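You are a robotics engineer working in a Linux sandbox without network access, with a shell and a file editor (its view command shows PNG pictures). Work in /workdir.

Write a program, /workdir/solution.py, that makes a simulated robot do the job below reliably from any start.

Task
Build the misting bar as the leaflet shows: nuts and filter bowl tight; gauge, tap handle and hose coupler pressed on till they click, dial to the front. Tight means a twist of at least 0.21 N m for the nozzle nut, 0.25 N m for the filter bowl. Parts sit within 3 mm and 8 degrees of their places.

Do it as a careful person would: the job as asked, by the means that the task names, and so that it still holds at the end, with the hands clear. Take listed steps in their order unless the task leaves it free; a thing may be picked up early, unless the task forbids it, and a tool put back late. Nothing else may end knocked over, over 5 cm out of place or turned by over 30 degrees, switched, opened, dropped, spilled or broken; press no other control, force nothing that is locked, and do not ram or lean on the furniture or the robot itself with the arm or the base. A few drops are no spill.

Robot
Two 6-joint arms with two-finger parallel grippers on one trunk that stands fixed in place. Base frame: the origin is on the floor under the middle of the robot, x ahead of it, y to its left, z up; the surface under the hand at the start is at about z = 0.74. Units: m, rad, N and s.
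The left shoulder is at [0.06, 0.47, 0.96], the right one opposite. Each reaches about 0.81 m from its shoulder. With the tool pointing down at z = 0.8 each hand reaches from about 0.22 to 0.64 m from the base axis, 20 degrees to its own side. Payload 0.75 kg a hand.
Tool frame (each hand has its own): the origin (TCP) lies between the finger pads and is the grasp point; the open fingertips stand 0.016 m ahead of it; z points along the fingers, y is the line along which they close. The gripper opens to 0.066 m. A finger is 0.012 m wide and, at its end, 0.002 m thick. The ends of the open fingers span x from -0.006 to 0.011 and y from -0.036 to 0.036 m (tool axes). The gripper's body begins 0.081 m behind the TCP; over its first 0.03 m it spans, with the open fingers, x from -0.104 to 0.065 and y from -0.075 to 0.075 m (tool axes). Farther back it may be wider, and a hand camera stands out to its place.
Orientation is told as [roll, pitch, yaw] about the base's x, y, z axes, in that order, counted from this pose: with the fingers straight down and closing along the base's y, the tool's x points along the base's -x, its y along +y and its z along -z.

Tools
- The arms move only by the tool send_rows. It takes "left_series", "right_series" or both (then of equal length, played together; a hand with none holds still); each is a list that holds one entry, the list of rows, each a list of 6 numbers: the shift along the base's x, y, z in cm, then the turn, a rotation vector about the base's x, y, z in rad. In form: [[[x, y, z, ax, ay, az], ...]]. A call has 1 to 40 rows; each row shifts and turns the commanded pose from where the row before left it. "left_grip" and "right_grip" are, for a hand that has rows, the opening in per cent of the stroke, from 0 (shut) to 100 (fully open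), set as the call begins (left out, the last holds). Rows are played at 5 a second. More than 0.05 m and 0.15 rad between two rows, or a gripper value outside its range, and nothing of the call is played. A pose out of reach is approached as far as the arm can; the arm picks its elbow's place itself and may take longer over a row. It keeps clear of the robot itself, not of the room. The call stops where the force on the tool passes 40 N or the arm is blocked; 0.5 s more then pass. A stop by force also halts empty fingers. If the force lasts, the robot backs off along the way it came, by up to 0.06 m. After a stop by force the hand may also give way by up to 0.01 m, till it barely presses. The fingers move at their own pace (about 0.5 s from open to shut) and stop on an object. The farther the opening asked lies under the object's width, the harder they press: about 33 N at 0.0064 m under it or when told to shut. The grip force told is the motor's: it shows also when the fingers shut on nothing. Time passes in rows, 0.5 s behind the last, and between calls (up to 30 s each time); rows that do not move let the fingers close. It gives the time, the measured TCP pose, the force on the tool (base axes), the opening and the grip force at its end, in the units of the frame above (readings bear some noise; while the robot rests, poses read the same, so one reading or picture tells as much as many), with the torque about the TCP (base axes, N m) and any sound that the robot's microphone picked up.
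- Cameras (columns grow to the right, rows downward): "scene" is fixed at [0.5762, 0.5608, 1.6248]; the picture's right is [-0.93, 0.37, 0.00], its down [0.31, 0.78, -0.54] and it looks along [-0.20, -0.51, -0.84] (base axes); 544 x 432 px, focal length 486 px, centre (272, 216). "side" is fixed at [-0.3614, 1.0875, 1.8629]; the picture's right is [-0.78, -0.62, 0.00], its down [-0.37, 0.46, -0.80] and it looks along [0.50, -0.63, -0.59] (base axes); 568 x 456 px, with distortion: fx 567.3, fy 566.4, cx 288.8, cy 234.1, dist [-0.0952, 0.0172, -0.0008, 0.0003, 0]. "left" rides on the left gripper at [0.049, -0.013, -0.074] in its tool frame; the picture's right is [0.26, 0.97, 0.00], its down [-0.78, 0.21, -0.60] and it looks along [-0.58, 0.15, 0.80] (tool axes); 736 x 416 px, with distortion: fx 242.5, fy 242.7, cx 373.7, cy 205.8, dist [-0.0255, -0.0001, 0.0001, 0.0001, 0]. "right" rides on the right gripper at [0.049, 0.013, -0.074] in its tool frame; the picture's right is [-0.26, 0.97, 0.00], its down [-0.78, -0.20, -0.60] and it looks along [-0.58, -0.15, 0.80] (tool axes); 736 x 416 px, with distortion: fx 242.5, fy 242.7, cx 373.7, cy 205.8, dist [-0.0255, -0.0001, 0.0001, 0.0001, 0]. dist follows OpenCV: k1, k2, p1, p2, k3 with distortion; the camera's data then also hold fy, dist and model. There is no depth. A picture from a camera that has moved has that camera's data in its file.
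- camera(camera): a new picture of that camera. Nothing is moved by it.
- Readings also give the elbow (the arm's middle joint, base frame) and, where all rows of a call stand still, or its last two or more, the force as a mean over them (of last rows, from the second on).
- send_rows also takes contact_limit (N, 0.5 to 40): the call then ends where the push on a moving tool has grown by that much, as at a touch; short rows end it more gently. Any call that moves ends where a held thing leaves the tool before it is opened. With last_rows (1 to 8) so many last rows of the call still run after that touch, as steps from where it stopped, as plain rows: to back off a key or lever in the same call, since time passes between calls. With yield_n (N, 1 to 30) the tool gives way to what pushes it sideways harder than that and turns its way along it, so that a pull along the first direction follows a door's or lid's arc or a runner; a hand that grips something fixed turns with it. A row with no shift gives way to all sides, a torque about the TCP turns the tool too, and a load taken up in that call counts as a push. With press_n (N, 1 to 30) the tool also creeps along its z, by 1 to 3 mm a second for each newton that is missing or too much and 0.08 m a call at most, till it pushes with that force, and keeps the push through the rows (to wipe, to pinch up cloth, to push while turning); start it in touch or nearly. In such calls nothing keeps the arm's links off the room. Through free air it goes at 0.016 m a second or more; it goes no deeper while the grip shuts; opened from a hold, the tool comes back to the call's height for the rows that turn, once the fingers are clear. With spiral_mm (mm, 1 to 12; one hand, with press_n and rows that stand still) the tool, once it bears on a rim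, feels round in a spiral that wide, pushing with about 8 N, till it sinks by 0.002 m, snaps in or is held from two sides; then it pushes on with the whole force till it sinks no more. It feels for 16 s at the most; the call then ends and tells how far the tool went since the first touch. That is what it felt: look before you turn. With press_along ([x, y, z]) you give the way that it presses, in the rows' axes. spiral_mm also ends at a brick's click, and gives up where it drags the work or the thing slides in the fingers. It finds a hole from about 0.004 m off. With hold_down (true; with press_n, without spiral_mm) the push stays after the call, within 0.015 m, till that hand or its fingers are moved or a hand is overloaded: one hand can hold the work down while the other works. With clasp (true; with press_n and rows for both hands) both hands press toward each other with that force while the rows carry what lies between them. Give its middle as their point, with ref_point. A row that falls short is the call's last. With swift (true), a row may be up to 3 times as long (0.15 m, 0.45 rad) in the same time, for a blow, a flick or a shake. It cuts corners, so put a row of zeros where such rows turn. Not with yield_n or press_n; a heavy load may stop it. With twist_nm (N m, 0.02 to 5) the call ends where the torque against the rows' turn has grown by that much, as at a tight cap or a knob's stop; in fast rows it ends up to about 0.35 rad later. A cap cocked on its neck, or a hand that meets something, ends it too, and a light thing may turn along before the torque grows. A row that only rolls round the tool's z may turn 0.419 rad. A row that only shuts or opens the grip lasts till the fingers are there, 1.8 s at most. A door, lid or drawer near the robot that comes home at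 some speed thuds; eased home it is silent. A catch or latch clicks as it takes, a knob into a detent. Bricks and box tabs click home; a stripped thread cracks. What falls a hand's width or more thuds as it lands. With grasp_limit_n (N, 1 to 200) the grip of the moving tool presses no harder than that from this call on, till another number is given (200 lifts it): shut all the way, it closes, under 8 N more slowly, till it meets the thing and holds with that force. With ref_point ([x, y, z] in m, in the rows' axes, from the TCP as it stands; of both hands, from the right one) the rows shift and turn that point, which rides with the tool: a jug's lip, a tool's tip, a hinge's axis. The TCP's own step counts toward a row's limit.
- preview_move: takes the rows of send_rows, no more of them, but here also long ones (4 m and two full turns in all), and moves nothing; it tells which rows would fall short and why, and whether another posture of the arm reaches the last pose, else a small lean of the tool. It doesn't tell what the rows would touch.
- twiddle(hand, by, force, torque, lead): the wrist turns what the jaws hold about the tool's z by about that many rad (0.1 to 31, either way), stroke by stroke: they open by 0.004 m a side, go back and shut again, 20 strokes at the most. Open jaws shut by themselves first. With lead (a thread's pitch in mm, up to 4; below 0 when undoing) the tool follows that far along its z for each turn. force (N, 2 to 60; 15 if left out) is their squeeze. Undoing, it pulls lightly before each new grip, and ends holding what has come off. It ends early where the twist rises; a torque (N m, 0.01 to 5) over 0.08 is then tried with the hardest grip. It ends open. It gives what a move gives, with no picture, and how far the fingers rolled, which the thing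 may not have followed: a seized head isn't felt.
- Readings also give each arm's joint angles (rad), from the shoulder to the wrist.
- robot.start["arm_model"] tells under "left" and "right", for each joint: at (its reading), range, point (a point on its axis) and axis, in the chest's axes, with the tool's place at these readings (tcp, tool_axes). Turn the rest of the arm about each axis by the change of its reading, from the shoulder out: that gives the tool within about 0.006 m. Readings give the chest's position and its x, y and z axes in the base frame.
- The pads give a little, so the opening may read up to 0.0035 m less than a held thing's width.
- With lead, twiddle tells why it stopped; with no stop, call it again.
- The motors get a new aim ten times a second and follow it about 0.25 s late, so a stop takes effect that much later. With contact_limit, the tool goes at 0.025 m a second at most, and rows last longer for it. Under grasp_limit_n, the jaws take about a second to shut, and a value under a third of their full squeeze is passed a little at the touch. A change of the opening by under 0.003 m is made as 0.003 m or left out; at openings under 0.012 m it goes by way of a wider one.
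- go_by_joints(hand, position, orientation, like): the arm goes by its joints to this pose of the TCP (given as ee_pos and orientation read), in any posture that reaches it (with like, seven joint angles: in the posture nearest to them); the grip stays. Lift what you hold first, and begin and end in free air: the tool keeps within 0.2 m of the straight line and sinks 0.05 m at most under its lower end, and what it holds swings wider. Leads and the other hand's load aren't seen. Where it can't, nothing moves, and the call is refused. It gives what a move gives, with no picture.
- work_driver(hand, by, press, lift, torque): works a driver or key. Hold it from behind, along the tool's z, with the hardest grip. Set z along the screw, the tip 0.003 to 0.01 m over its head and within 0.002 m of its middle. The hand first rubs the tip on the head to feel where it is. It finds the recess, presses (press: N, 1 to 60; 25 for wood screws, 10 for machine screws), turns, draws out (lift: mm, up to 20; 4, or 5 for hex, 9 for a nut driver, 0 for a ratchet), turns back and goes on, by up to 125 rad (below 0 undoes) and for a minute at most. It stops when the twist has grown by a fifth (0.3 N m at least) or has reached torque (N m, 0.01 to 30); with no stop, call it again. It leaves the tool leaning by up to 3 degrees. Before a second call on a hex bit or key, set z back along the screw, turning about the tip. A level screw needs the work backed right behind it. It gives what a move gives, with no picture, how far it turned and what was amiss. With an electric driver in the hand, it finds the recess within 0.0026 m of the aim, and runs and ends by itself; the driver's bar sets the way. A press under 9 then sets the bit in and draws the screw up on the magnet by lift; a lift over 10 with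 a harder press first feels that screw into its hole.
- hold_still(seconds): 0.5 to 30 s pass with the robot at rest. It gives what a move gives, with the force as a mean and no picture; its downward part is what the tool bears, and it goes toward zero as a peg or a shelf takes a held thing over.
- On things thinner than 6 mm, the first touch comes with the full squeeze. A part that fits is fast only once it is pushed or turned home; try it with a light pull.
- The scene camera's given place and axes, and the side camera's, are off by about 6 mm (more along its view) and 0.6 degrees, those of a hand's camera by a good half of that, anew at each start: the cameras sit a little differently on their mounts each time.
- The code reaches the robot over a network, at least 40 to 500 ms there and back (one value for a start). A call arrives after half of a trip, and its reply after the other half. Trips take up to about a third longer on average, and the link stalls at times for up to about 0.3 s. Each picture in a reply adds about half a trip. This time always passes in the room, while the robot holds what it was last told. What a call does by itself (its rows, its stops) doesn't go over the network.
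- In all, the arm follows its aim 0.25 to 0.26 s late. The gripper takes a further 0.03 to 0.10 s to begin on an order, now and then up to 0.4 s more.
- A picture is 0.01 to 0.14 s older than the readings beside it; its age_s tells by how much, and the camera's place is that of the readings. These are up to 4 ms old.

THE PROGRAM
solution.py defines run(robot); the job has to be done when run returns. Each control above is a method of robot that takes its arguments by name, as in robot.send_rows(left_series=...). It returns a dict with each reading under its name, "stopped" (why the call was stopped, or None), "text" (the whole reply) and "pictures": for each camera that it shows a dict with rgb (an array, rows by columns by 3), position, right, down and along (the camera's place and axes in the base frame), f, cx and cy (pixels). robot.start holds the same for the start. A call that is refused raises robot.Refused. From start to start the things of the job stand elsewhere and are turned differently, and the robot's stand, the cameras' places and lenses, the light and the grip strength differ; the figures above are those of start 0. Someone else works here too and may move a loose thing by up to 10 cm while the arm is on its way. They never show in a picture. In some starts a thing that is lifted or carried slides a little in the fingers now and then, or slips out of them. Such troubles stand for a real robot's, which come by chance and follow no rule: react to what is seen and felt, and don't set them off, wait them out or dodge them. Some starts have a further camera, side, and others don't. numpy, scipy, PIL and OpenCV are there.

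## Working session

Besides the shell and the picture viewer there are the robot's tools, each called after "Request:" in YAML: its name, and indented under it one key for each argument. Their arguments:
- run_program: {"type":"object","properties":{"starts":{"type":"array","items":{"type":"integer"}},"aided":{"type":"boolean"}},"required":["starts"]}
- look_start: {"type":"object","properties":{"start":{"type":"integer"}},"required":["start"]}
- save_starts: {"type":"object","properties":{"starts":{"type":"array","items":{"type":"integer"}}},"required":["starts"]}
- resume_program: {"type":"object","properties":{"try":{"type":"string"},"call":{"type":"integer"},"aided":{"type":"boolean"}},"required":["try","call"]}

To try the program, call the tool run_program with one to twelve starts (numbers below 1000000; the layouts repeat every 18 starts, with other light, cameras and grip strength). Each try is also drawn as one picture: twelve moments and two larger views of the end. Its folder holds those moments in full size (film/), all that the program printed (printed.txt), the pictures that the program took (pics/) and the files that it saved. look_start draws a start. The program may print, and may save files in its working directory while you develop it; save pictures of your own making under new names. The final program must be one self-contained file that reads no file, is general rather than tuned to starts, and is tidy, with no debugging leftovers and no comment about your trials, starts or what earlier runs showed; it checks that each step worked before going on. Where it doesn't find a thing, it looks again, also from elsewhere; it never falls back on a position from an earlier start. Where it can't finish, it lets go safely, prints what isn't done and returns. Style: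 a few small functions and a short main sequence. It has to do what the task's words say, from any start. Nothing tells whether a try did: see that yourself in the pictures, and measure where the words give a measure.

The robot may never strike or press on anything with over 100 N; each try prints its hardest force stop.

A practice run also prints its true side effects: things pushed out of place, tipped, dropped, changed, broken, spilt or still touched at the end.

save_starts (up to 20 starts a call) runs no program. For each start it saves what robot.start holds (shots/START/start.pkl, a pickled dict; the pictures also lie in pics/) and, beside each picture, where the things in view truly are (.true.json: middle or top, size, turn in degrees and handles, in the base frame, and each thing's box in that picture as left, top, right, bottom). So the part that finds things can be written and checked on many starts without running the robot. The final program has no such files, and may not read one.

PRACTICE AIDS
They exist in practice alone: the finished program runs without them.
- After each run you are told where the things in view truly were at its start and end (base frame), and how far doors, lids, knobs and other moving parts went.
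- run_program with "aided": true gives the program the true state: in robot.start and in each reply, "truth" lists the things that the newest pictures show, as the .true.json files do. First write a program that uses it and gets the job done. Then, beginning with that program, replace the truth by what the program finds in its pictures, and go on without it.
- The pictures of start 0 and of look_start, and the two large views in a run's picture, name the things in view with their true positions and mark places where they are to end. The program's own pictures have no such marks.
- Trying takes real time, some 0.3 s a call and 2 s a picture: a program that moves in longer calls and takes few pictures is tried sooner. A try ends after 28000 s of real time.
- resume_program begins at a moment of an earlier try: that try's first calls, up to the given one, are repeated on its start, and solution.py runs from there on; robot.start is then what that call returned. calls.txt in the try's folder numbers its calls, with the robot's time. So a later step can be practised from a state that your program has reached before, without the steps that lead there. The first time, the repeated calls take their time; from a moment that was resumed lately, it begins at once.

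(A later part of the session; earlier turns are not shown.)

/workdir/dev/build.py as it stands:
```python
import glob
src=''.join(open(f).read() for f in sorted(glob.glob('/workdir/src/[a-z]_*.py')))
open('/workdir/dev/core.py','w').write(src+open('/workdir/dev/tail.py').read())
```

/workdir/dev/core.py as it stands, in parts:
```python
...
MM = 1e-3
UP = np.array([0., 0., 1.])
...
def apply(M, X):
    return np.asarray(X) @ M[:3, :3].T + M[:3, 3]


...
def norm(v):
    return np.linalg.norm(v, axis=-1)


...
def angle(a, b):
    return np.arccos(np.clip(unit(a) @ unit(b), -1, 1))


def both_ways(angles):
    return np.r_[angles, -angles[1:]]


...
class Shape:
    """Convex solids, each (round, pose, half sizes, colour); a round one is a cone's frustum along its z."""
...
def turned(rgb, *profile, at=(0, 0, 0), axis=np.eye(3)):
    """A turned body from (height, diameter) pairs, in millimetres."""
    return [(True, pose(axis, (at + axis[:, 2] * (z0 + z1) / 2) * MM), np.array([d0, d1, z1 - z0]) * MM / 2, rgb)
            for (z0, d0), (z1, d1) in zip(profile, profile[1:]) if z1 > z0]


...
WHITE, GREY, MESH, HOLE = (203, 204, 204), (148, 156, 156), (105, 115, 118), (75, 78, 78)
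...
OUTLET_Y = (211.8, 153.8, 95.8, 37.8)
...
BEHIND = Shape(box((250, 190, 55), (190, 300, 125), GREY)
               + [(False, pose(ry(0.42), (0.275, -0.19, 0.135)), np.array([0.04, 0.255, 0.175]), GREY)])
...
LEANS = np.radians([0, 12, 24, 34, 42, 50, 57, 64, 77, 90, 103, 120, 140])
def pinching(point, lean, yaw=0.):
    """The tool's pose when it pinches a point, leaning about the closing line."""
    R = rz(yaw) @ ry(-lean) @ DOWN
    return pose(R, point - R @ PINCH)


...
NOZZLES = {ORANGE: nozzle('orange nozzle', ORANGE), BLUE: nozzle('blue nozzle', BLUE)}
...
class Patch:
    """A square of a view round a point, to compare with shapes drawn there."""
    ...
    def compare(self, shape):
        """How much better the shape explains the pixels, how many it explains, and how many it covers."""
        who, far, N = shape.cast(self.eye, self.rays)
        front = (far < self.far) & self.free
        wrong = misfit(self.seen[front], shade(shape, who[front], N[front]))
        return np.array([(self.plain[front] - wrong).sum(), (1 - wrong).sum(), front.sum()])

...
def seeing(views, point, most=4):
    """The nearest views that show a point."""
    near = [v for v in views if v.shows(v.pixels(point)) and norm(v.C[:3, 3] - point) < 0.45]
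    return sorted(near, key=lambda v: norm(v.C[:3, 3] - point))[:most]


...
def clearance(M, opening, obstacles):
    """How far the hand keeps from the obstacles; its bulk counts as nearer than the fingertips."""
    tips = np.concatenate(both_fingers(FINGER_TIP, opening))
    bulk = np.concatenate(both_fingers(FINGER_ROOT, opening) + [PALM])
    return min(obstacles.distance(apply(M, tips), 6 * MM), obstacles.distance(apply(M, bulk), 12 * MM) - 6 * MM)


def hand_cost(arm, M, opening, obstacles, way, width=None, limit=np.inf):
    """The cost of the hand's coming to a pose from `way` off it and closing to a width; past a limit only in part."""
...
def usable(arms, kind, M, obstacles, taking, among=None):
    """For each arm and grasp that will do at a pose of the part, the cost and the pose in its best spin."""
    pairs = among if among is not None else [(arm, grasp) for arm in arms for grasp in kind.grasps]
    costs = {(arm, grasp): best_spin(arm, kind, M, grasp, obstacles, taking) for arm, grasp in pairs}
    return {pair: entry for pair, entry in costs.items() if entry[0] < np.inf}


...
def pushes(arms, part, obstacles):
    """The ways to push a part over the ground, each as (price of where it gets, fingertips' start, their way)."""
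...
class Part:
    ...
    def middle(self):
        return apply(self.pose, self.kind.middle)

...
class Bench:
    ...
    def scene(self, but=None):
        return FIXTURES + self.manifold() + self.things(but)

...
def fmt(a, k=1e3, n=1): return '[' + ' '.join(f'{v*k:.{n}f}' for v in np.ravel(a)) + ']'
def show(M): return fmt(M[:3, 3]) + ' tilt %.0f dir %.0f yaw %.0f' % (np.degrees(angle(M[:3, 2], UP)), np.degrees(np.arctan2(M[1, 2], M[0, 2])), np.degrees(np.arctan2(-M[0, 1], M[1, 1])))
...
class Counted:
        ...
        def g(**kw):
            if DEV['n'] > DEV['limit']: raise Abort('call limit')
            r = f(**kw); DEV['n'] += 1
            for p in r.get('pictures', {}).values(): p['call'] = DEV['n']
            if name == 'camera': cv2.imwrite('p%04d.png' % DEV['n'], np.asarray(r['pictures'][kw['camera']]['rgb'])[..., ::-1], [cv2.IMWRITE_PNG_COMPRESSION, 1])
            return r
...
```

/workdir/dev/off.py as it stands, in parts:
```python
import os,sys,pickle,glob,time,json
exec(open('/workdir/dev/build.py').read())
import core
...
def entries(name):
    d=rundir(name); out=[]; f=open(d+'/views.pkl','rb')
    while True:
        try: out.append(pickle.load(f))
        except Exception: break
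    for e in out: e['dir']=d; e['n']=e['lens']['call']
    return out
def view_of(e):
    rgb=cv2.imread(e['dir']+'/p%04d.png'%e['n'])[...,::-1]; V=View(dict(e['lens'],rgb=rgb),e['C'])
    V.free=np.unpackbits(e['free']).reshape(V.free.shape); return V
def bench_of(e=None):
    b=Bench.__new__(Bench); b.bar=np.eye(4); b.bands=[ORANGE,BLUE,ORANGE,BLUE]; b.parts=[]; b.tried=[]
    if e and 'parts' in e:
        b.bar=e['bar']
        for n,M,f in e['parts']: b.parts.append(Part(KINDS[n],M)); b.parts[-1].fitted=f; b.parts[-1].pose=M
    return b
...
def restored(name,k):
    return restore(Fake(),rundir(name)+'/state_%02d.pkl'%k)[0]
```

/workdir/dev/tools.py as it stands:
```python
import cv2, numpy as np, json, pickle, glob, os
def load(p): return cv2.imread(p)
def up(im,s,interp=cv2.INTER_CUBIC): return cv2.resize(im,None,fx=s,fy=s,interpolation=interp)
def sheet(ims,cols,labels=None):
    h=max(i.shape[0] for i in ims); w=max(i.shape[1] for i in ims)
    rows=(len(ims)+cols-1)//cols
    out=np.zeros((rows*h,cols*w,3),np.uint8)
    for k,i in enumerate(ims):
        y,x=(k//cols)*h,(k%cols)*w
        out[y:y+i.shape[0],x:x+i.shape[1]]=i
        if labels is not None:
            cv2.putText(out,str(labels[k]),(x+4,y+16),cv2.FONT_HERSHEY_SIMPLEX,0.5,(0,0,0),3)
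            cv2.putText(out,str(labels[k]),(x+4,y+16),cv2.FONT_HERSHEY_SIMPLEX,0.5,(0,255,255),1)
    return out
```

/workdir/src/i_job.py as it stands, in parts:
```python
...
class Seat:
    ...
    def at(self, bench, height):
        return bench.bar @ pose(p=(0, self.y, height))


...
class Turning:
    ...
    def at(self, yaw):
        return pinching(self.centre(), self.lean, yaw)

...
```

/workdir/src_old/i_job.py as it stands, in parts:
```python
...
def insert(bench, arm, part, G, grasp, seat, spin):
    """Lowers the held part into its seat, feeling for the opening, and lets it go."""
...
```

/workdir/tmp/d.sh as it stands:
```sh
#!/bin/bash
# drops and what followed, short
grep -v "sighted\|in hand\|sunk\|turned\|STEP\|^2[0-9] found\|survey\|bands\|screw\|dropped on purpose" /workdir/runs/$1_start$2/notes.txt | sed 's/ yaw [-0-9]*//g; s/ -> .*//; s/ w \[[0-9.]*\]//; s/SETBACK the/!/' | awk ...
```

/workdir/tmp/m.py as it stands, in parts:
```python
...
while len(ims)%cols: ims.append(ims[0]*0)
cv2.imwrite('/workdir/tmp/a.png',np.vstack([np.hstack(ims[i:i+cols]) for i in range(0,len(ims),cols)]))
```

Request:
run_program:
  starts: [1008,1011,1013,1017,1020,1023]

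```text
start 1008: the program ran to its end; ended at 1471 s after 780 calls; force stops 0; side effects: none; picture: runs/038_start1008/film.png
truly, at the start (base frame, m): misting manifold middle [0.545, -0.08, 0.78], turned -90.0 degrees; tip strainer middle [0.39, 0.259, 0.762], turned 159.0 degrees; misting nozzle middle [0.377, 0.158, 0.76], turned -176.0 degrees; tip strainer middle [0.437, 0.237, 0.76], turned 154.0 degrees; misting nozzle middle [0.431, 0.154, 0.76], turned -37.0 degrees; tip strainer middle [0.565, 0.238, 0.761], turned 68.0 degrees; misting nozzle middle [0.361, 0.212, 0.76], turned -118.0 degrees; tip strainer middle [0.647, 0.194, 0.762], turned 134.0 degrees; misting nozzle middle [0.591, 0.298, 0.76], turned 14.0 degrees; sealing ring middle [0.515, -0.38, 0.759], turned -90.0 degrees; filter screen middle [0.583, -0.562, 0.767], turned 117.0 degrees; nozzle nut middle [0.432, 0.356, 0.761], turned -164.0 degrees; nozzle nut middle [0.48, 0.322, 0.761], turned -90.0 degrees; nozzle nut middle [0.54, 0.322, 0.761], turned -90.0 degrees; nozzle nut middle [0.638, 0.312, 0.761], turned 12.0 degrees; filter bowl middle [0.637, -0.355, 0.776], turned 174.0 degrees
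truly, at the end (base frame, m): misting manifold middle [0.544, -0.08, 0.78], turned -90.0 degrees; tip strainer middle [0.544, 0.132, 0.803], turned 179.0 degrees; misting nozzle middle [0.377, 0.158, 0.76], turned -176.0 degrees; tip strainer middle [0.435, 0.235, 0.76], turned 150.0 degrees; misting nozzle middle [0.431, 0.154, 0.76], turned -37.0 degrees; tip strainer middle [0.564, 0.235, 0.759], turned 64.0 degrees; misting nozzle middle [0.544, 0.132, 0.823], turned -119.0 degrees; tip strainer middle [0.544, 0.074, 0.803], turned 119.0 degrees; misting nozzle middle [0.545, 0.073, 0.823], turned -56.0 degrees; sealing ring middle [0.545, -0.115, 0.796], turned -60.0 degrees; filter screen middle [0.545, -0.115, 0.821], turned -146.0 degrees; nozzle nut middle [0.432, 0.356, 0.761], turned -164.0 degrees; nozzle nut middle [0.48, 0.322, 0.761], turned -90.0 degrees; nozzle nut middle [0.544, 0.132, 0.811], turned -75.0 degrees; nozzle nut middle [0.638, 0.312, 0.761], turned 12.0 degrees; filter bowl middle [0.544, -0.115, 0.826], turned 180.0 degrees
the left arm was stopped: dropped on purpose
the tip strainer is not where it was seen
the left arm was stopped: dropped on purpose
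the left arm was stopped: dropped on purpose
the left arm was stopped: dropped on purpose
the right arm was stopped: dropped on purpose
the right arm was stopped: dropped on purpose
the right arm was stopped: dropped on purpose
the right arm was stopped: dropped on purpose
the right arm was stopped: dropped on purpose
the right hand does not get to its place
the right hand does not get to its place
the right hand does not get to its place
the right hand does not get to its place
the right hand does not get to its place

start 1011: the program ran to its end; ended at 1605 s after 746 calls; force stops 0; side effects: none; picture: runs/038_start1011/film.png
truly, at the start (base frame, m): misting manifold middle [0.545, -0.03, 0.78], turned -90.0 degrees; tip strainer middle [0.404, 0.221, 0.762], turned 38.0 degrees; misting nozzle middle [0.403, 0.279, 0.759], turned -51.0 degrees; tip strainer middle [0.373, 0.344, 0.762], turned -154.0 degrees; misting nozzle middle [0.463, 0.216, 0.76], turned 15.0 degrees; tip strainer middle [0.497, 0.293, 0.762], turned -52.0 degrees; misting nozzle middle [0.645, 0.241, 0.76], turned 137.0 degrees; tip strainer middle [0.64, 0.382, 0.762], turned 82.0 degrees; misting nozzle middle [0.626, 0.333, 0.76], turned 125.0 degrees; sealing ring middle [0.515, -0.33, 0.759], turned -90.0 degrees; filter screen middle [0.514, -0.516, 0.767], turned 108.0 degrees; nozzle nut middle [0.42, 0.372, 0.761], turned -90.0 degrees; nozzle nut middle [0.359, 0.273, 0.761], turned -171.0 degrees; nozzle nut middle [0.54, 0.372, 0.761], turned -90.0 degrees; nozzle nut middle [0.472, 0.355, 0.761], turned -68.0 degrees; filter bowl middle [0.641, -0.303, 0.776], turned 168.0 degrees
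truly, at the end (base frame, m): misting manifold middle [0.544, -0.03, 0.78], turned -90.0 degrees; tip strainer middle [0.404, 0.221, 0.762], turned 38.0 degrees; misting nozzle middle [0.403, 0.279, 0.759], turned -51.0 degrees; tip strainer middle [0.545, 0.124, 0.803], turned -156.0 degrees; misting nozzle middle [0.545, 0.123, 0.823], turned 47.0 degrees; tip strainer middle [0.497, 0.292, 0.762], turned -52.0 degrees; misting nozzle middle [0.545, 0.182, 0.823], turned 121.0 degrees; tip strainer middle [0.544, 0.182, 0.803], turned 66.0 degrees; misting nozzle middle [0.626, 0.333, 0.76], turned 125.0 degrees; sealing ring middle [0.544, -0.065, 0.796], turned -39.0 degrees; filter screen middle [0.545, -0.065, 0.821], turned 14.0 degrees; nozzle nut middle [0.42, 0.372, 0.761], turned -90.0 degrees; nozzle nut middle [0.359, 0.273, 0.761], turned -171.0 degrees; nozzle nut middle [0.544, 0.182, 0.811], turned -38.0 degrees; nozzle nut middle [0.472, 0.355, 0.761], turned -68.0 degrees; filter bowl middle [0.544, -0.065, 0.826], turned 175.0 degrees
the left arm was stopped: dropped on purpose
the left arm was stopped: dropped on purpose
the left arm was stopped: dropped on purpose
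the right arm was stopped: dropped on purpose
the right arm was stopped: dropped on purpose
the right arm was stopped: dropped on purpose
the right arm was stopped: dropped on purpose
the right arm was stopped: dropped on purpose
the right hand does not get to its place
the right hand does not get to its place
the right hand does not get to its place
the right hand does not get to its place
the right hand does not get to its place

start 1013: the program ran to its end; ended at 1594 s after 782 calls; force stops 0; side effects: none; picture: runs/038_start1013/film.png
truly, at the start (base frame, m): misting manifold middle [0.445, 0.02, 0.78], turned -90.0 degrees; tip strainer middle [0.531, 0.357, 0.762], turned 106.0 degrees; misting nozzle middle [0.264, 0.417, 0.76], turned 94.0 degrees; tip strainer middle [0.46, 0.413, 0.762], turned 178.0 degrees; misting nozzle middle [0.286, 0.272, 0.76], turned 85.0 degrees; tip strainer middle [0.44, 0.305, 0.765], turned -90.0 degrees; misting nozzle middle [0.279, 0.334, 0.76], turned -73.0 degrees; tip strainer middle [0.5, 0.305, 0.765], turned -90.0 degrees; misting nozzle middle [0.527, 0.399, 0.76], turned -139.0 degrees; sealing ring middle [0.415, -0.28, 0.759], turned -90.0 degrees; filter screen middle [0.446, -0.46, 0.767], turned -138.0 degrees; nozzle nut middle [0.332, 0.272, 0.761], turned 127.0 degrees; nozzle nut middle [0.319, 0.396, 0.761], turned 129.0 degrees; nozzle nut middle [0.463, 0.457, 0.761], turned 60.0 degrees; nozzle nut middle [0.535, 0.444, 0.761], turned -72.0 degrees; filter bowl middle [0.527, -0.237, 0.776], turned -84.0 degrees
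truly, at the end (base frame, m): misting manifold middle [0.445, 0.02, 0.78], turned -90.0 degrees; tip strainer middle [0.444, 0.174, 0.803], turned 81.0 degrees; misting nozzle middle [0.264, 0.417, 0.76], turned 94.0 degrees; tip strainer middle [0.445, 0.232, 0.803], turned 163.0 degrees; misting nozzle middle [0.359, 0.28, 0.757], turned -94.0 degrees; tip strainer middle [0.44, 0.305, 0.765], turned -90.0 degrees; misting nozzle middle [0.445, 0.232, 0.823], turned -75.0 degrees; tip strainer middle [0.5, 0.305, 0.765], turned -90.0 degrees; misting nozzle middle [0.527, 0.399, 0.76], turned -139.0 degrees; sealing ring middle [0.444, -0.016, 0.796], turned 18.0 degrees; filter screen middle [0.444, -0.015, 0.821], turned -92.0 degrees; nozzle nut middle [0.332, 0.272, 0.761], turned 127.0 degrees; nozzle nut middle [0.319, 0.396, 0.761], turned 129.0 degrees; nozzle nut middle [0.444, 0.232, 0.811], turned -103.0 degrees; nozzle nut middle [0.535, 0.444, 0.761], turned -72.0 degrees; filter bowl middle [0.445, -0.015, 0.826], turned -24.0 degrees
an outlet's band is not to be seen
the left arm was stopped: dropped on purpose
the left arm was stopped: dropped on purpose
the left arm was stopped: dropped on purpose
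no grasp gets at the blue nozzle
no grasp gets at the blue nozzle
the blue nozzle cannot be reached
the blue nozzle cannot be reached
the blue nozzle cannot be reached
the blue nozzle cannot be reached
the blue nozzle cannot be reached
the blue nozzle cannot be reached
the blue nozzle cannot be reached
the blue nozzle cannot be reached
the blue nozzle cannot be reached
the blue nozzle cannot be reached
the blue nozzle cannot be reached
FAILED 5 blue nozzle
the left arm was stopped: dropped on purpose
the nozzle nut did not stay as it was set down
the right arm was stopped: dropped on purpose
the right arm was stopped: dropped on purpose
the filter bowl is not where it was seen
the right arm was stopped: dropped on purpose
the right arm was stopped: dropped on purpose
the right arm was stopped: dropped on purpose

start 1017: the program ran to its end; ended at 1707 s after 850 calls; force stops 0; side effects: none; picture: runs/038_start1017/film.png
truly, at the start (base frame, m): misting manifold middle [0.495, -0.03, 0.78], turned -90.0 degrees; tip strainer middle [0.418, 0.211, 0.762], turned -122.0 degrees; misting nozzle middle [0.426, 0.288, 0.759], turned 146.0 degrees; tip strainer middle [0.451, 0.386, 0.762], turned 41.0 degrees; misting nozzle middle [0.375, 0.214, 0.76], turned -175.0 degrees; tip strainer middle [0.429, 0.338, 0.762], turned 107.0 degrees; misting nozzle middle [0.319, 0.29, 0.76], turned -62.0 degrees; tip strainer middle [0.352, 0.334, 0.762], turned 8.0 degrees; misting nozzle middle [0.34, 0.404, 0.76], turned 32.0 degrees; sealing ring middle [0.465, -0.33, 0.759], turned -90.0 degrees; filter screen middle [0.542, -0.514, 0.767], turned -149.0 degrees; nozzle nut middle [0.312, 0.215, 0.761], turned 33.0 degrees; nozzle nut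 middle [0.597, 0.325, 0.761], turned -111.0 degrees; nozzle nut middle [0.58, 0.404, 0.761], turned -156.0 degrees; nozzle nut middle [0.387, 0.395, 0.761], turned 136.0 degrees; filter bowl middle [0.293, -0.27, 0.776], turned 143.0 degrees
truly, at the end (base frame, m): misting manifold middle [0.495, -0.03, 0.78], turned -90.0 degrees; tip strainer middle [0.431, 0.222, 0.756], turned -87.0 degrees; misting nozzle middle [0.426, 0.288, 0.759], turned 146.0 degrees; tip strainer middle [0.495, 0.124, 0.803], turned -108.0 degrees; misting nozzle middle [0.495, 0.124, 0.823], turned -154.0 degrees; misting nozzle middle [0.495, 0.182, 0.823], turned -25.0 degrees; tip strainer middle [0.352, 0.334, 0.762], turned 8.0 degrees; misting nozzle middle [0.34, 0.404, 0.76], turned 32.0 degrees; sealing ring middle [0.494, -0.066, 0.796], turned -82.0 degrees; filter screen middle [0.495, -0.064, 0.821], turned -110.0 degrees; nozzle nut middle [0.312, 0.215, 0.761], turned 33.0 degrees; nozzle nut middle [0.597, 0.325, 0.761], turned -111.0 degrees; nozzle nut middle [0.494, 0.182, 0.811], turned 145.0 degrees; nozzle nut middle [0.387, 0.395, 0.761], turned 136.0 degrees; filter bowl middle [0.495, -0.065, 0.826], turned 120.0 degrees; pressure gauge middle [0.495, -0.135, 0.821], turned -90.0 degrees
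the left arm was stopped: dropped on purpose
no grasp gets at the tip strainer
the tip strainer has turned in the hand
the left arm was stopped: dropped on purpose
the left arm was stopped: dropped on purpose
the left arm was stopped: dropped on purpose
the right arm was stopped: dropped on purpose
the right arm was stopped: dropped on purpose
the right arm was stopped: dropped on purpose
the right arm was stopped: dropped on purpose
the right arm was stopped: dropped on purpose

start 1020: the program ran to its end; ended at 1470 s after 697 calls; force stops 0; side effects: none; picture: runs/038_start1020/film.png
truly, at the start (base frame, m): misting manifold middle [0.495, -0.08, 0.78], turned -90.0 degrees; tip strainer middle [0.41, 0.353, 0.762], turned 176.0 degrees; misting nozzle middle [0.426, 0.3, 0.756], turned -169.0 degrees; tip strainer middle [0.594, 0.183, 0.762], turned -65.0 degrees; misting nozzle middle [0.503, 0.288, 0.76], turned 99.0 degrees; tip strainer middle [0.386, 0.237, 0.762], turned -1.0 degrees; misting nozzle middle [0.312, 0.264, 0.76], turned 38.0 degrees; tip strainer middle [0.55, 0.205, 0.765], turned -90.0 degrees; misting nozzle middle [0.37, 0.291, 0.76], turned -63.0 degrees; sealing ring middle [0.465, -0.38, 0.759], turned -90.0 degrees; filter screen middle [0.538, -0.504, 0.775], turned 43.0 degrees; nozzle nut middle [0.555, 0.326, 0.761], turned -59.0 degrees; nozzle nut middle [0.599, 0.268, 0.761], turned 35.0 degrees; nozzle nut middle [0.369, 0.159, 0.761], turned -103.0 degrees; nozzle nut middle [0.302, 0.312, 0.761], turned -159.0 degrees; filter bowl middle [0.323, -0.432, 0.776], turned -41.0 degrees
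truly, at the end (base frame, m): misting manifold middle [0.495, -0.08, 0.78], turned -90.0 degrees; tip strainer middle [0.494, 0.132, 0.803], turned -79.0 degrees; misting nozzle middle [0.464, 0.336, 0.757], turned -90.0 degrees; tip strainer middle [0.594, 0.183, 0.762], turned -65.0 degrees; misting nozzle middle [0.495, 0.074, 0.823], turned -66.0 degrees; tip strainer middle [0.494, 0.074, 0.803], turned -122.0 degrees; misting nozzle middle [0.495, 0.132, 0.823], turned 51.0 degrees; tip strainer middle [0.55, 0.205, 0.765], turned -90.0 degrees; misting nozzle middle [0.417, 0.321, 0.757], turned -57.0 degrees; sealing ring middle [0.495, -0.115, 0.796], turned 62.0 degrees; filter screen middle [0.494, -0.115, 0.821], turned 88.0 degrees; nozzle nut middle [0.555, 0.326, 0.761], turned -58.0 degrees; nozzle nut middle [0.599, 0.268, 0.761], turned 35.0 degrees; nozzle nut middle [0.369, 0.159, 0.761], turned -103.0 degrees; nozzle nut middle [0.494, 0.132, 0.811], turned -80.0 degrees; filter bowl middle [0.495, -0.115, 0.826], turned 76.0 degrees
the left arm was stopped: dropped on purpose
the left arm was stopped: dropped on purpose
the left arm was stopped: dropped on purpose
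the blue nozzle is not where it was seen
the left arm was stopped: dropped on purpose
the left arm was stopped: dropped on purpose
the right arm was stopped: dropped on purpose
the sealing ring is not where it was seen
the right arm was stopped: dropped on purpose
the right arm was stopped: dropped on purpose
the right arm was stopped: dropped on purpose
the right arm was stopped: dropped on purpose
the right arm was stopped: dropped on purpose

start 1023: the program ran to its end; ended at 1331 s after 646 calls; force stops 0; side effects: none; picture: runs/038_start1023/film.png
truly, at the start (base frame, m): misting manifold middle [0.536, -0.067, 0.78], turned -92.0 degrees; tip strainer middle [0.577, 0.355, 0.762], turned 180.0 degrees; misting nozzle middle [0.381, 0.258, 0.756], turned -73.0 degrees; tip strainer middle [0.362, 0.191, 0.762], turned 144.0 degrees; misting nozzle middle [0.645, 0.325, 0.76], turned -43.0 degrees; tip strainer middle [0.374, 0.32, 0.762], turned 64.0 degrees; misting nozzle middle [0.564, 0.249, 0.759], turned 160.0 degrees; tip strainer middle [0.637, 0.175, 0.762], turned 70.0 degrees; misting nozzle middle [0.582, 0.306, 0.76], turned 26.0 degrees; sealing ring middle [0.496, -0.366, 0.759], turned -92.0 degrees; filter screen middle [0.62, -0.557, 0.767], turned -91.0 degrees; nozzle nut middle [0.437, 0.171, 0.761], turned 156.0 degrees; nozzle nut middle [0.484, 0.337, 0.761], turned -92.0 degrees; nozzle nut middle [0.534, 0.356, 0.761], turned 28.0 degrees; nozzle nut middle [0.652, 0.279, 0.761], turned 83.0 degrees; filter bowl middle [0.609, -0.383, 0.776], turned 172.0 degrees
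truly, at the end (base frame, m): misting manifold middle [0.535, -0.067, 0.78], turned -92.0 degrees; tip strainer middle [0.54, 0.087, 0.803], turned -118.0 degrees; misting nozzle middle [0.38, 0.258, 0.756], turned -73.0 degrees; tip strainer middle [0.542, 0.145, 0.803], turned 157.0 degrees; misting nozzle middle [0.54, 0.086, 0.823], turned -73.0 degrees; tip strainer middle [0.374, 0.32, 0.762], turned 64.0 degrees; misting nozzle middle [0.542, 0.145, 0.823], turned 142.0 degrees; tip strainer middle [0.637, 0.175, 0.762], turned 70.0 degrees; misting nozzle middle [0.582, 0.306, 0.76], turned 26.0 degrees; sealing ring middle [0.534, -0.101, 0.796], turned -62.0 degrees; filter screen middle [0.534, -0.102, 0.821], turned -49.0 degrees; nozzle nut middle [0.437, 0.171, 0.761], turned 156.0 degrees; nozzle nut middle [0.484, 0.337, 0.761], turned -92.0 degrees; nozzle nut middle [0.542, 0.145, 0.811], turned -110.0 degrees; nozzle nut middle [0.652, 0.278, 0.761], turned 83.0 degrees; filter bowl middle [0.534, -0.102, 0.826], turned -180.0 degrees
the left arm was stopped: dropped on purpose
the left arm was stopped: dropped on purpose
the left arm was stopped: dropped on purpose
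the left arm was stopped: dropped on purpose
the right arm was stopped: dropped on purpose
the right arm was stopped: dropped on purpose
the right arm was stopped: dropped on purpose
the right arm was stopped: dropped on purpose
```

```bash
cd /workdir; for s in 1008 1011; do grep -B4 -m2 "does not get" runs/038_start$s/notes.txt | cut -c1-190; grep -A3 "does not get" runs/038_start$s/notes.txt | tail -5 | cut -c1-190; n=$(grep -m1 "does not get" runs/038_start$s/notes.txt | cut -d' ' -f1); awk -v n=$n '$1>=n-5 && $1<=n' runs/038_start$s/trace.txt | grep -v '##' | cut -c1-200; echo; done
```

```text
693 hose coupler direct right cost 0.0 lean 0 w [28.0] [-114.8 -380.1 0.0] tilt 0 dir 68 yaw -0 -> [-0.2 -214.9 46.0] tilt 0 dir -68 yaw 45
701    way 15 True [35 35 35 35 35 35 35 35 35 36 36 78 84 84 84]
704 DROP at [-63.4 -212.9 61.0]
704 SETBACK the right arm was stopped: dropped on purpose
707 SETBACK the right hand does not get to its place
710 SETBACK the right hand does not get to its place
716 SETBACK the right hand does not get to its place
719 SETBACK the right hand does not get to its place
732    sighted 0.00 0.0 [-0.0 0.0 0.0 0.8 0.1 -0.0] z [45.6]
732 found hose coupler 501 [-141.1 -393.2 14.2] tilt 89 dir 2 yaw -178
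732 hose coupler direct right cost 2.5 lean 50 w [28.0] [-141.1 -393.2 14.2] tilt 89 dir 2 yaw 2 -> [0.0 -214.5 46.0] tilt 0 dir -69 yaw 105
702 r 13  e [0.5 0.1 0.9] [-2 0 6] z 49.1 w 26.8 F [-3.1 -2.2 0.0] T [0.08 -0.06 0.00] 
703 r 2  e [0.2 0.3 0.9] [-2 0 6] z 49.1 w 38.9 F [-2.6 -1.1 0.5] T [0.03 -0.02 -0.02] 
704 r 2  e [-0.2 0.2 1.0] [-3 1 6] z 49.0 w 9.7 F [-2.7 -0.9 0.5] T [0.04 0.04 -0.03] 
705 r 3  e [-0.4 0.2 0.9] [-2 2 6] z 49.1 w 9.7 F [-2.6 -1.0 0.4] T [-0.03 -0.01 -0.04] 
706 r 23  e [-1.6 0.5 0.3] [2 -1 -1] z 49.4 w 9.7 F [0.6 -0.1 -0.2] T [0.01 0.09 -0.02] 
707 r 3  e [-9.2 0.5 -14.2] [3 35 3] z 48.9 w 9.9 F [-2.7 -0.7 25.3] T [0.02 0.22 -0.04] 

642 hose coupler direct right cost 0.0 lean 0 w [28.0] [-114.8 -380.1 0.0] tilt 0 dir 78 yaw 15 -> [-0.6 -215.1 46.0] tilt 0 dir -5 yaw 45
650    way 15 True [35 35 35 35 35 35 35 35 35 35 35 77 83 83 83]
653 DROP at [-100.8 -324.1 62.7]
653 SETBACK the right arm was stopped: dropped on purpose
656 SETBACK the right hand does not get to its place
659 SETBACK the right hand does not get to its place
665 SETBACK the right hand does not get to its place
668 SETBACK the right hand does not get to its place
681    sighted 0.00 0.0 [0.0 0.0 0.0 0.3 -2.3 0.0] z [44.8]
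681 found hose coupler 524 [-145.9 -377.6 14.2] tilt 88 dir 15 yaw -165
681 hose coupler direct right cost 2.5 lean 50 w [28.0] [-145.9 -377.6 14.2] tilt 88 dir 15 yaw 15 -> [-0.4 -215.0 46.0] tilt 0 dir -6 yaw 105
651 r 6  e [-0.0 1.0 -0.6] [-2 2 -4] z 50.6 w 26.2 F [-3.3 -0.4 0.2] T [0.01 -0.10 -0.01] 
652 r 2  e [-0.1 0.7 -0.7] [1 -5 -3] z 50.7 w 38.2 F [-2.8 -0.7 0.5] T [-0.01 -0.08 0.01] 
653 r 2  e [-0.8 0.2 -0.7] [1 -3 -4] z 50.7 w 9.6 F [-1.4 -0.5 0.8] T [-0.04 0.10 -0.02] 
654 r 3  e [-0.9 0.2 -0.7] [1 -3 -4] z 50.7 w 9.6 F [-1.3 -0.5 2.1] T [-0.01 0.10 0.05] 
655 r 13  e [0.6 -0.6 -1.0] [-0 2 -2] z 50.7 w 9.6 F [0.6 1.1 4.5] T [0.01 0.12 0.04] 
656 r 3  e [-5.6 -1.0 -15.7] [-6 31 2] z 50.4 w 9.8 F [-7.6 -1.1 28.6] T [0.00 0.29 0.01] 
```

```bash
cd /workdir; head -8 runs/038_start1013/notes.txt | cut -c1-170; grep -n "blue nozzle" runs/038_start1013/notes.txt | head -12 | cut -c1-150; echo; tmp/d.sh 038 1020 20 260 | grep -v way
```

```text
11 survey right [0.84 0.76 0.60 0.65 0.75] [-0.1 -0.2 -0.1 -0.3 -0.3  2.3]
22 survey left [0.81 0.75 0.78 0.68 0.77] [ 0.1  0.2 -0.1 -1.3  0.3 -0.5]
34 SETBACK an outlet's band is not to be seen
45 survey right [0.77 0.74 0.58 0.64 0.75] [-0.1 -0.  -0.2 -0.2 -0.2  2.2]
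56 survey left [0.79 0.73 0.75 0.68 0.77] [ 0.1  0.3 -0.3 -1.3  0.4 -0.5]
56 found nozzle nut 719 [90.7 424.3 0.0] tilt 0 dir -37 yaw -1
56 found nozzle nut 649 [18.7 437.5 0.0] tilt 0 dir -150 yaw -0
56 found sealing ring 640 [-29.7 -300.3 9.4] tilt 1 dir 41 yaw 40
22:56 found blue nozzle 174 [82.5 379.0 0.0] tilt 0 dir -158 yaw 0
23:56 found blue nozzle 151 [-159.1 251.8 0.0] tilt 0 dir -11 yaw -0
24:56 bands ['orange nozzle', 'blue nozzle', 'orange nozzle', 'blue nozzle'] cpu 73
54:160 == STEP 5 blue nozzle real 386 cpu 105
55:160 blue nozzle direct left cost 0.0 lean 0 w [12.9] [-159.1 251.8 0.0] tilt 0 dir -11 yaw -75 -> [-0.3 153.8 62.6] tilt 0 dir 31 yaw -30
60:180 found blue nozzle 247 [-120.2 214.9 11.3] tilt 103 dir 49 yaw -131
61:180 SETBACK no grasp gets at the blue nozzle
63:187 found blue nozzle 233 [-119.9 214.9 11.3] tilt 103 dir 50 yaw -130
65:193 SETBACK no grasp gets at the blue nozzle
67:200 found blue nozzle 182 [-71.8 259.8 11.2] tilt 103 dir 174 yaw -6
68:200 SETBACK the blue nozzle cannot be reached
70:207 found blue nozzle 184 [-71.9 259.5 11.1] tilt 102 dir 174 yaw -6

22 tip strainer direct left cost 0.0 lean 0 [-85.0 433.2 0.0] tilt 0 dir -75
33 DROP at [-82.7 357.7 73.3]
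40 found tip strainer 89 [-108.6 360.0 5.8] tilt 80 dir 95
40 tip strainer direct left cost 5.6 lean 34 [-108.6 360.0 5.8] tilt 80 dir 95
62 tip strainer direct left cost 0.3 lean 12 [-109.0 316.8 0.0] tilt 0 dir -67
73 DROP at [-93.4 228.1 73.3]
80 found tip strainer 166 [-93.9 228.6 0.0] tilt 0 dir -147
80 tip strainer direct left cost 0.6 lean 12 [-93.9 228.6 0.0] tilt 0 dir -147
106 orange nozzle direct left cost 0.0 lean 0 [-183.0 344.0 0.0] tilt 0 dir -57
118 DROP at [-90.6 223.5 73.7]
125 found orange nozzle 177 [-17.8 416.2 11.7] tilt 105 dir 177
125 found orange nozzle 164 [-93.5 226.3 0.0] tilt 0 dir -172
125 orange nozzle direct left cost 0.1 lean 12 [-93.5 226.3 0.0] tilt 0 dir -172
147 blue nozzle direct left cost 0.2 lean 12 [-125.0 370.9 0.0] tilt 0 dir 116
149 ! blue nozzle is not where it was seen
156 found blue nozzle 215 [-67.6 408.1 11.3] tilt 104 dir -144
156 blue nozzle direct left cost 0.6 lean 12 [8.1 367.8 0.0] tilt 0 dir 178
168 DROP at [-41.5 243.2 66.8]
175 found blue nozzle 236 [-39.5 237.4 12.7] tilt 108 dir 90
175 blue nozzle detour left cost 10.5 lean 103 [-39.5 237.4 12.7] tilt 108 dir 90
192 blue nozzle direct left cost 6.8 lean 64 [-172.9 139.3 11.1] tilt 103 dir 39
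214 nozzle nut direct left cost 0.0 lean 0 [-192.9 392.1 0.0] tilt 0 dir -14
225 DROP at [-97.8 240.2 67.8]
232 found nozzle nut 295 [-58.0 247.7 25.4] tilt 180 dir 10
232 nozzle nut detour left cost 11.8 lean 140 [-58.0 247.7 25.4] tilt 180 dir 10
255 nozzle nut direct left cost 3.3 lean 57 [-163.1 138.8 16.0] tilt 91 dir 60
```

```bash
cd /workdir; cat > tmp/q7.py <<'E'
import sys; sys.path.insert(0,'/workdir/dev')
from off import *
b=restored('038_1013',8)
for p in b.parts:
    if not p.fitted and p.middle[1]>0: print(p.kind.name,show(p.pose))
part=min(b.parts,key=lambda p:norm(p.middle[:2]-[-0.08,0.26]))
obs=b.scene(part)+BEHIND
takes=usable(b.arms,part.kind,part.pose,obs,True)
print(len(takes),[(a.hand,round(np.degrees(angle(g.G[:3,2],-UP))),round(g.width*1e3),round(c[0],1)) for (a,g),c in takes.items()][:20])
arm=b.arms[0]
for price,start,way in pushes(b.arms,part,obs):
    best=[]
    for lean, yaw in product(both_ways(LEANS[:4]), np.arange(24) * np.pi / 12):
        P=pinching(start,lean,yaw); c=hand_cost(arm,P,0,obs+part.kind.shape.at(part.pose),0.03*UP)+hand_cost(arm,P,0,obs,way)
        best.append((round(c,1),round(-1e3*clearance(P,0,obs+part.kind.shape.at(part.pose)),1),round(np.degrees(lean)),round(np.degrees(yaw))))
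    print(round(price,1),fmt(start),fmt(way),min(best))
E
python tmp/q7.py; cat > tmp/p.py <<'E'
"""p.py RUN_START n,n,.. [cols] [w]: dev pictures"""
import sys,glob; sys.path.insert(0,'/workdir/dev')
from tools import *
ims=[];names=[]; w=int(sys.argv[4]) if len(sys.argv)>4 else 620
for n in sys.argv[2].split(','):
    fs=sorted(glob.glob('/workdir/runs/%s/p0*.png'%sys.argv[1].replace('_','_start'))+glob.glob('/workdir/runs/%s/p1*.png'%sys.argv[1].replace('_','_start'))); f=[f for f in fs if int(f[-8:-4])<=int(n)][-1]
    ims.append(cv2.resize(cv2.rotate(cv2.imread(f),cv2.ROTATE_180),(w,w*416//736),interpolation=cv2.INTER_AREA)); names.append(f[-8:-4])
cv2.imwrite('/workdir/tmp/a.png',sheet(ims,int(sys.argv[3]) if len(sys.argv)>3 else 2,names))
E
python tmp/p.py 038_1020 24,40,42,53 2 600
```

```text
nozzle nut [90.7 424.3 0.0] tilt 0 dir -37 yaw -1
nozzle nut [18.7 437.5 0.0] tilt 0 dir -150 yaw -0
nozzle nut [-126.0 376.1 0.0] tilt 0 dir 55 yaw -0
tip strainer [55.4 285.0 2.5] tilt 0 dir -169 yaw -0
nozzle nut [-113.1 251.8 0.0] tilt 0 dir -84 yaw 0
tip strainer [-4.8 284.9 2.5] tilt 0 dir -140 yaw -0
orange nozzle [-181.0 397.2 0.0] tilt 0 dir 30 yaw 0
blue nozzle [82.5 379.0 0.0] tilt 0 dir -158 yaw 0
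blue nozzle [-71.8 259.3 11.2] tilt 103 dir 173 yaw -7
0 []
20.4 [-104.2 260.8 9.2] [55.0 0.0 0.0] (np.float64(inf), np.float64(6.6), -12, 135)
20.4 [-110.2 260.8 9.2] [61.0 0.0 0.0] (np.float64(inf), np.float64(8.0), -24, 75)
-9.6 [-84.0 276.8 9.2] [-0.0 -55.0 0.0] (np.float64(inf), np.float64(9.1), 0, 0)
-9.6 [-84.0 282.8 9.2] [-0.0 -61.0 0.0] (np.float64(inf), np.float64(9.6), 0, 225)
-9.6 [-90.4 276.4 9.2] [21.0 -50.8 0.0] (np.float64(inf), np.float64(9.1), 0, 0)
-9.6 [-92.7 281.9 9.2] [23.3 -56.4 0.0] (np.float64(inf), np.float64(9.6), 0, 210)
-9.6 [-97.7 274.6 9.2] [38.9 -38.9 0.0] (np.float64(inf), np.float64(8.9), 0, 0)
-9.6 [-102.0 278.8 9.2] [43.1 -43.1 0.0] (np.float64(inf), np.float64(9.4), 0, 0)
-6.4 [-102.7 268.6 9.2] [39.7 -16.5 0.0] (np.float64(inf), np.float64(4.9), 0, 0)
-6.4 [-108.2 270.9 9.2] [45.3 -18.8 0.0] (np.float64(inf), np.float64(6.2), -34, 195)
```

View /workdir/tmp/a.png

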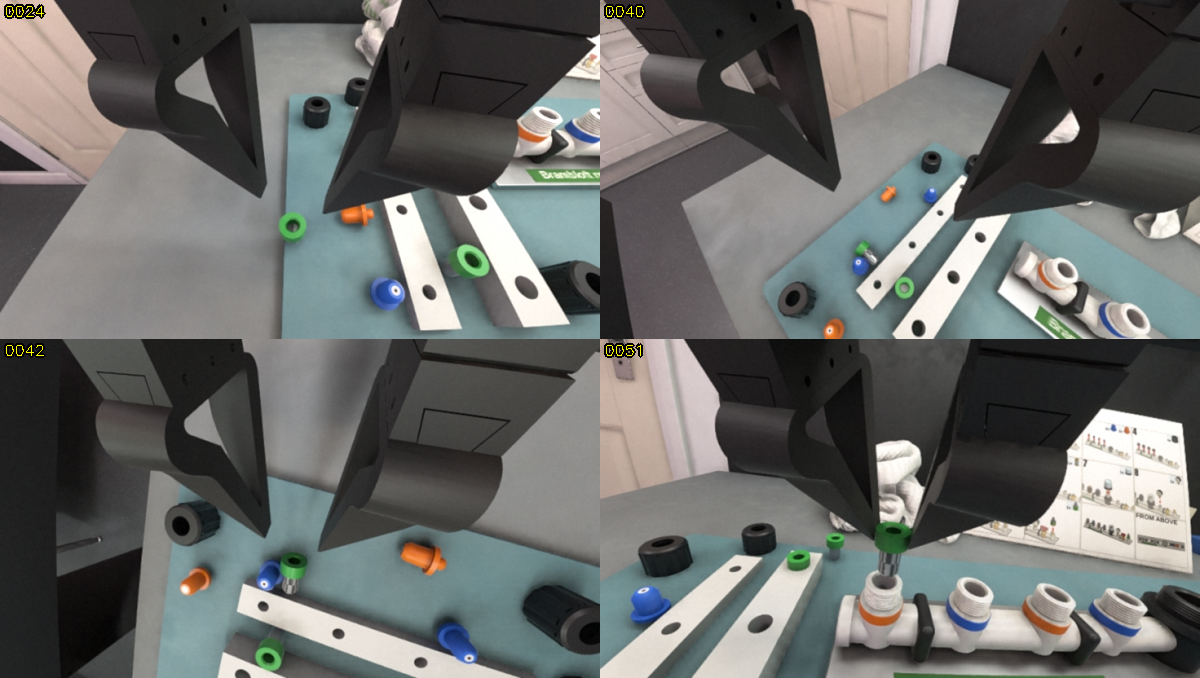

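```bash
cd /workdir; cat > tmp/q10.py <<'E'
import sys; sys.path.insert(0,'/workdir/dev')
from off import *
def lk(b,y,views):
    centre = apply(b.bar, np.array([0, y, 42.6]) * MM); out=[]
    for rgb in NOZZLES:
        band = Shape(turned(rgb, (39.1, 27.8), (46.1, 27.8), at=(0, y, 0))).at(b.bar)
        out.append([round(Patch(v, centre, 0.02, b.scene()).compare(band)[1]) for v in seeing(views, centre)])
    return out
A=entries('038_1013'); print([(e['n'],e['what']) for e in A if e['n']<57])
b=bench_of(); b.bands=[WHITE]*4
for lo,hi in ((0,22),(23,26),(27,30),(31,34),(35,56)):
    views=[view_of(e) for e in A if lo<=e['n']<=hi]
    print(lo,hi,[lk(b,y,views) for y in OUTLET_Y])
E
python tmp/q10.py; python tmp/p.py 038_1013 14,24,26,48 2 600
```

```text
[(3, 'survey'), (5, 'survey'), (7, 'survey'), (9, 'survey'), (11, 'survey'), (14, 'survey'), (16, 'survey'), (18, 'survey'), (20, 'survey'), (22, 'survey'), (24, 'look'), (26, 'look'), (28, 'look'), (30, 'look'), (32, 'look'), (34, 'look'), (37, 'survey'), (39, 'survey'), (41, 'survey'), (43, 'survey'), (45, 'survey'), (48, 'survey'), (50, 'survey'), (52, 'survey'), (54, 'survey'), (56, 'survey')]
0 22 [[[106, 108, 158], [0, 0, 0]], [[0, 0, 0], [45, 136, 170]], [[4, 175], [0, 0]], [[0], [6]]]
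23 26 [[[100], [0]], [[0, 0], [50, 52]], [[18, 4], [0, 0]], [[0, 0], [1, 16]]]
27 30 [[[110], [0]], [[0, 0], [57, 51]], [[23, 5], [0, 0]], [[0, 0], [23, 1]]]
31 34 [[[110], [0]], [[0, 0], [53, 100]], [[25, 67], [0, 0]], [[0, 0], [23, 22]]]
35 56 [[[86, 99, 161], [0, 0, 0]], [[0, 0, 0], [44, 133, 166]], [[34, 171], [0, 0]], [[0], [61]]]
```

View /workdir/tmp/a.png

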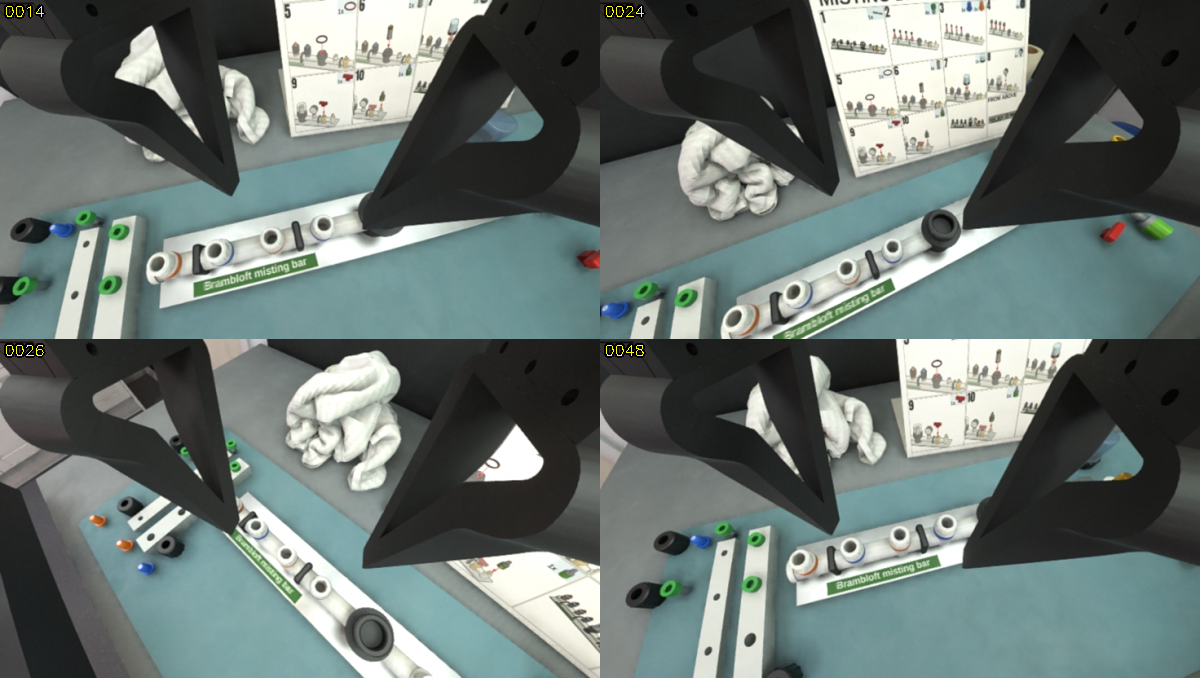

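```bash
cd /workdir; cat > tmp/q10.py <<'E'
import sys; sys.path.insert(0,'/workdir/dev')
from off import *
def lk(b,y,views):
    centre = apply(b.bar, np.array([0, y, 42.6]) * MM); out=[]
    for rgb in NOZZLES:
        band = Shape(turned(rgb, (39.1, 27.8), (46.1, 27.8), at=(0, y, 0))).at(b.bar)
        out.append(round(sum(Patch(v, centre, 0.02, b.scene()).compare(band)[1] for v in seeing(views, centre))))
    return out
b=bench_of(); b.bands=[WHITE]*4; R=[]
for d in sorted(glob.glob('/workdir/runs/029*')+glob.glob('/workdir/runs/03[0168]*')):
    name=d.split('/')[-1].replace('_start','_')
    views=[view_of(e) for e in entries(name) if e['what']=='survey'][:10]
    r=np.array([lk(b,y,views) for y in OUTLET_Y]); R.append((r.max(1).min(),r.min(1).max(),name))
print(sorted(R)[:10]); print(sorted(R,key=lambda r:-r[1])[:5])
E
python tmp/q10.py | sed 's/np.int64//g'
```

```text
[((0), (3), '036_1030'), ((5), (0), '030_59'), ((6), (0), '038_1013'), ((8), (0), '031_77'), ((9), (0), '029_41'), ((9), (10), '036_1006'), ((36), (3), '036_1018'), ((39), (0), '030_67'), ((39), (0), '031_83'), ((39), (2), '036_1051')]
[((9), (10), '036_1006'), ((36), (3), '036_1018'), ((0), (3), '036_1030'), ((39), (2), '036_1051'), ((75), (1), '031_81')]
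```

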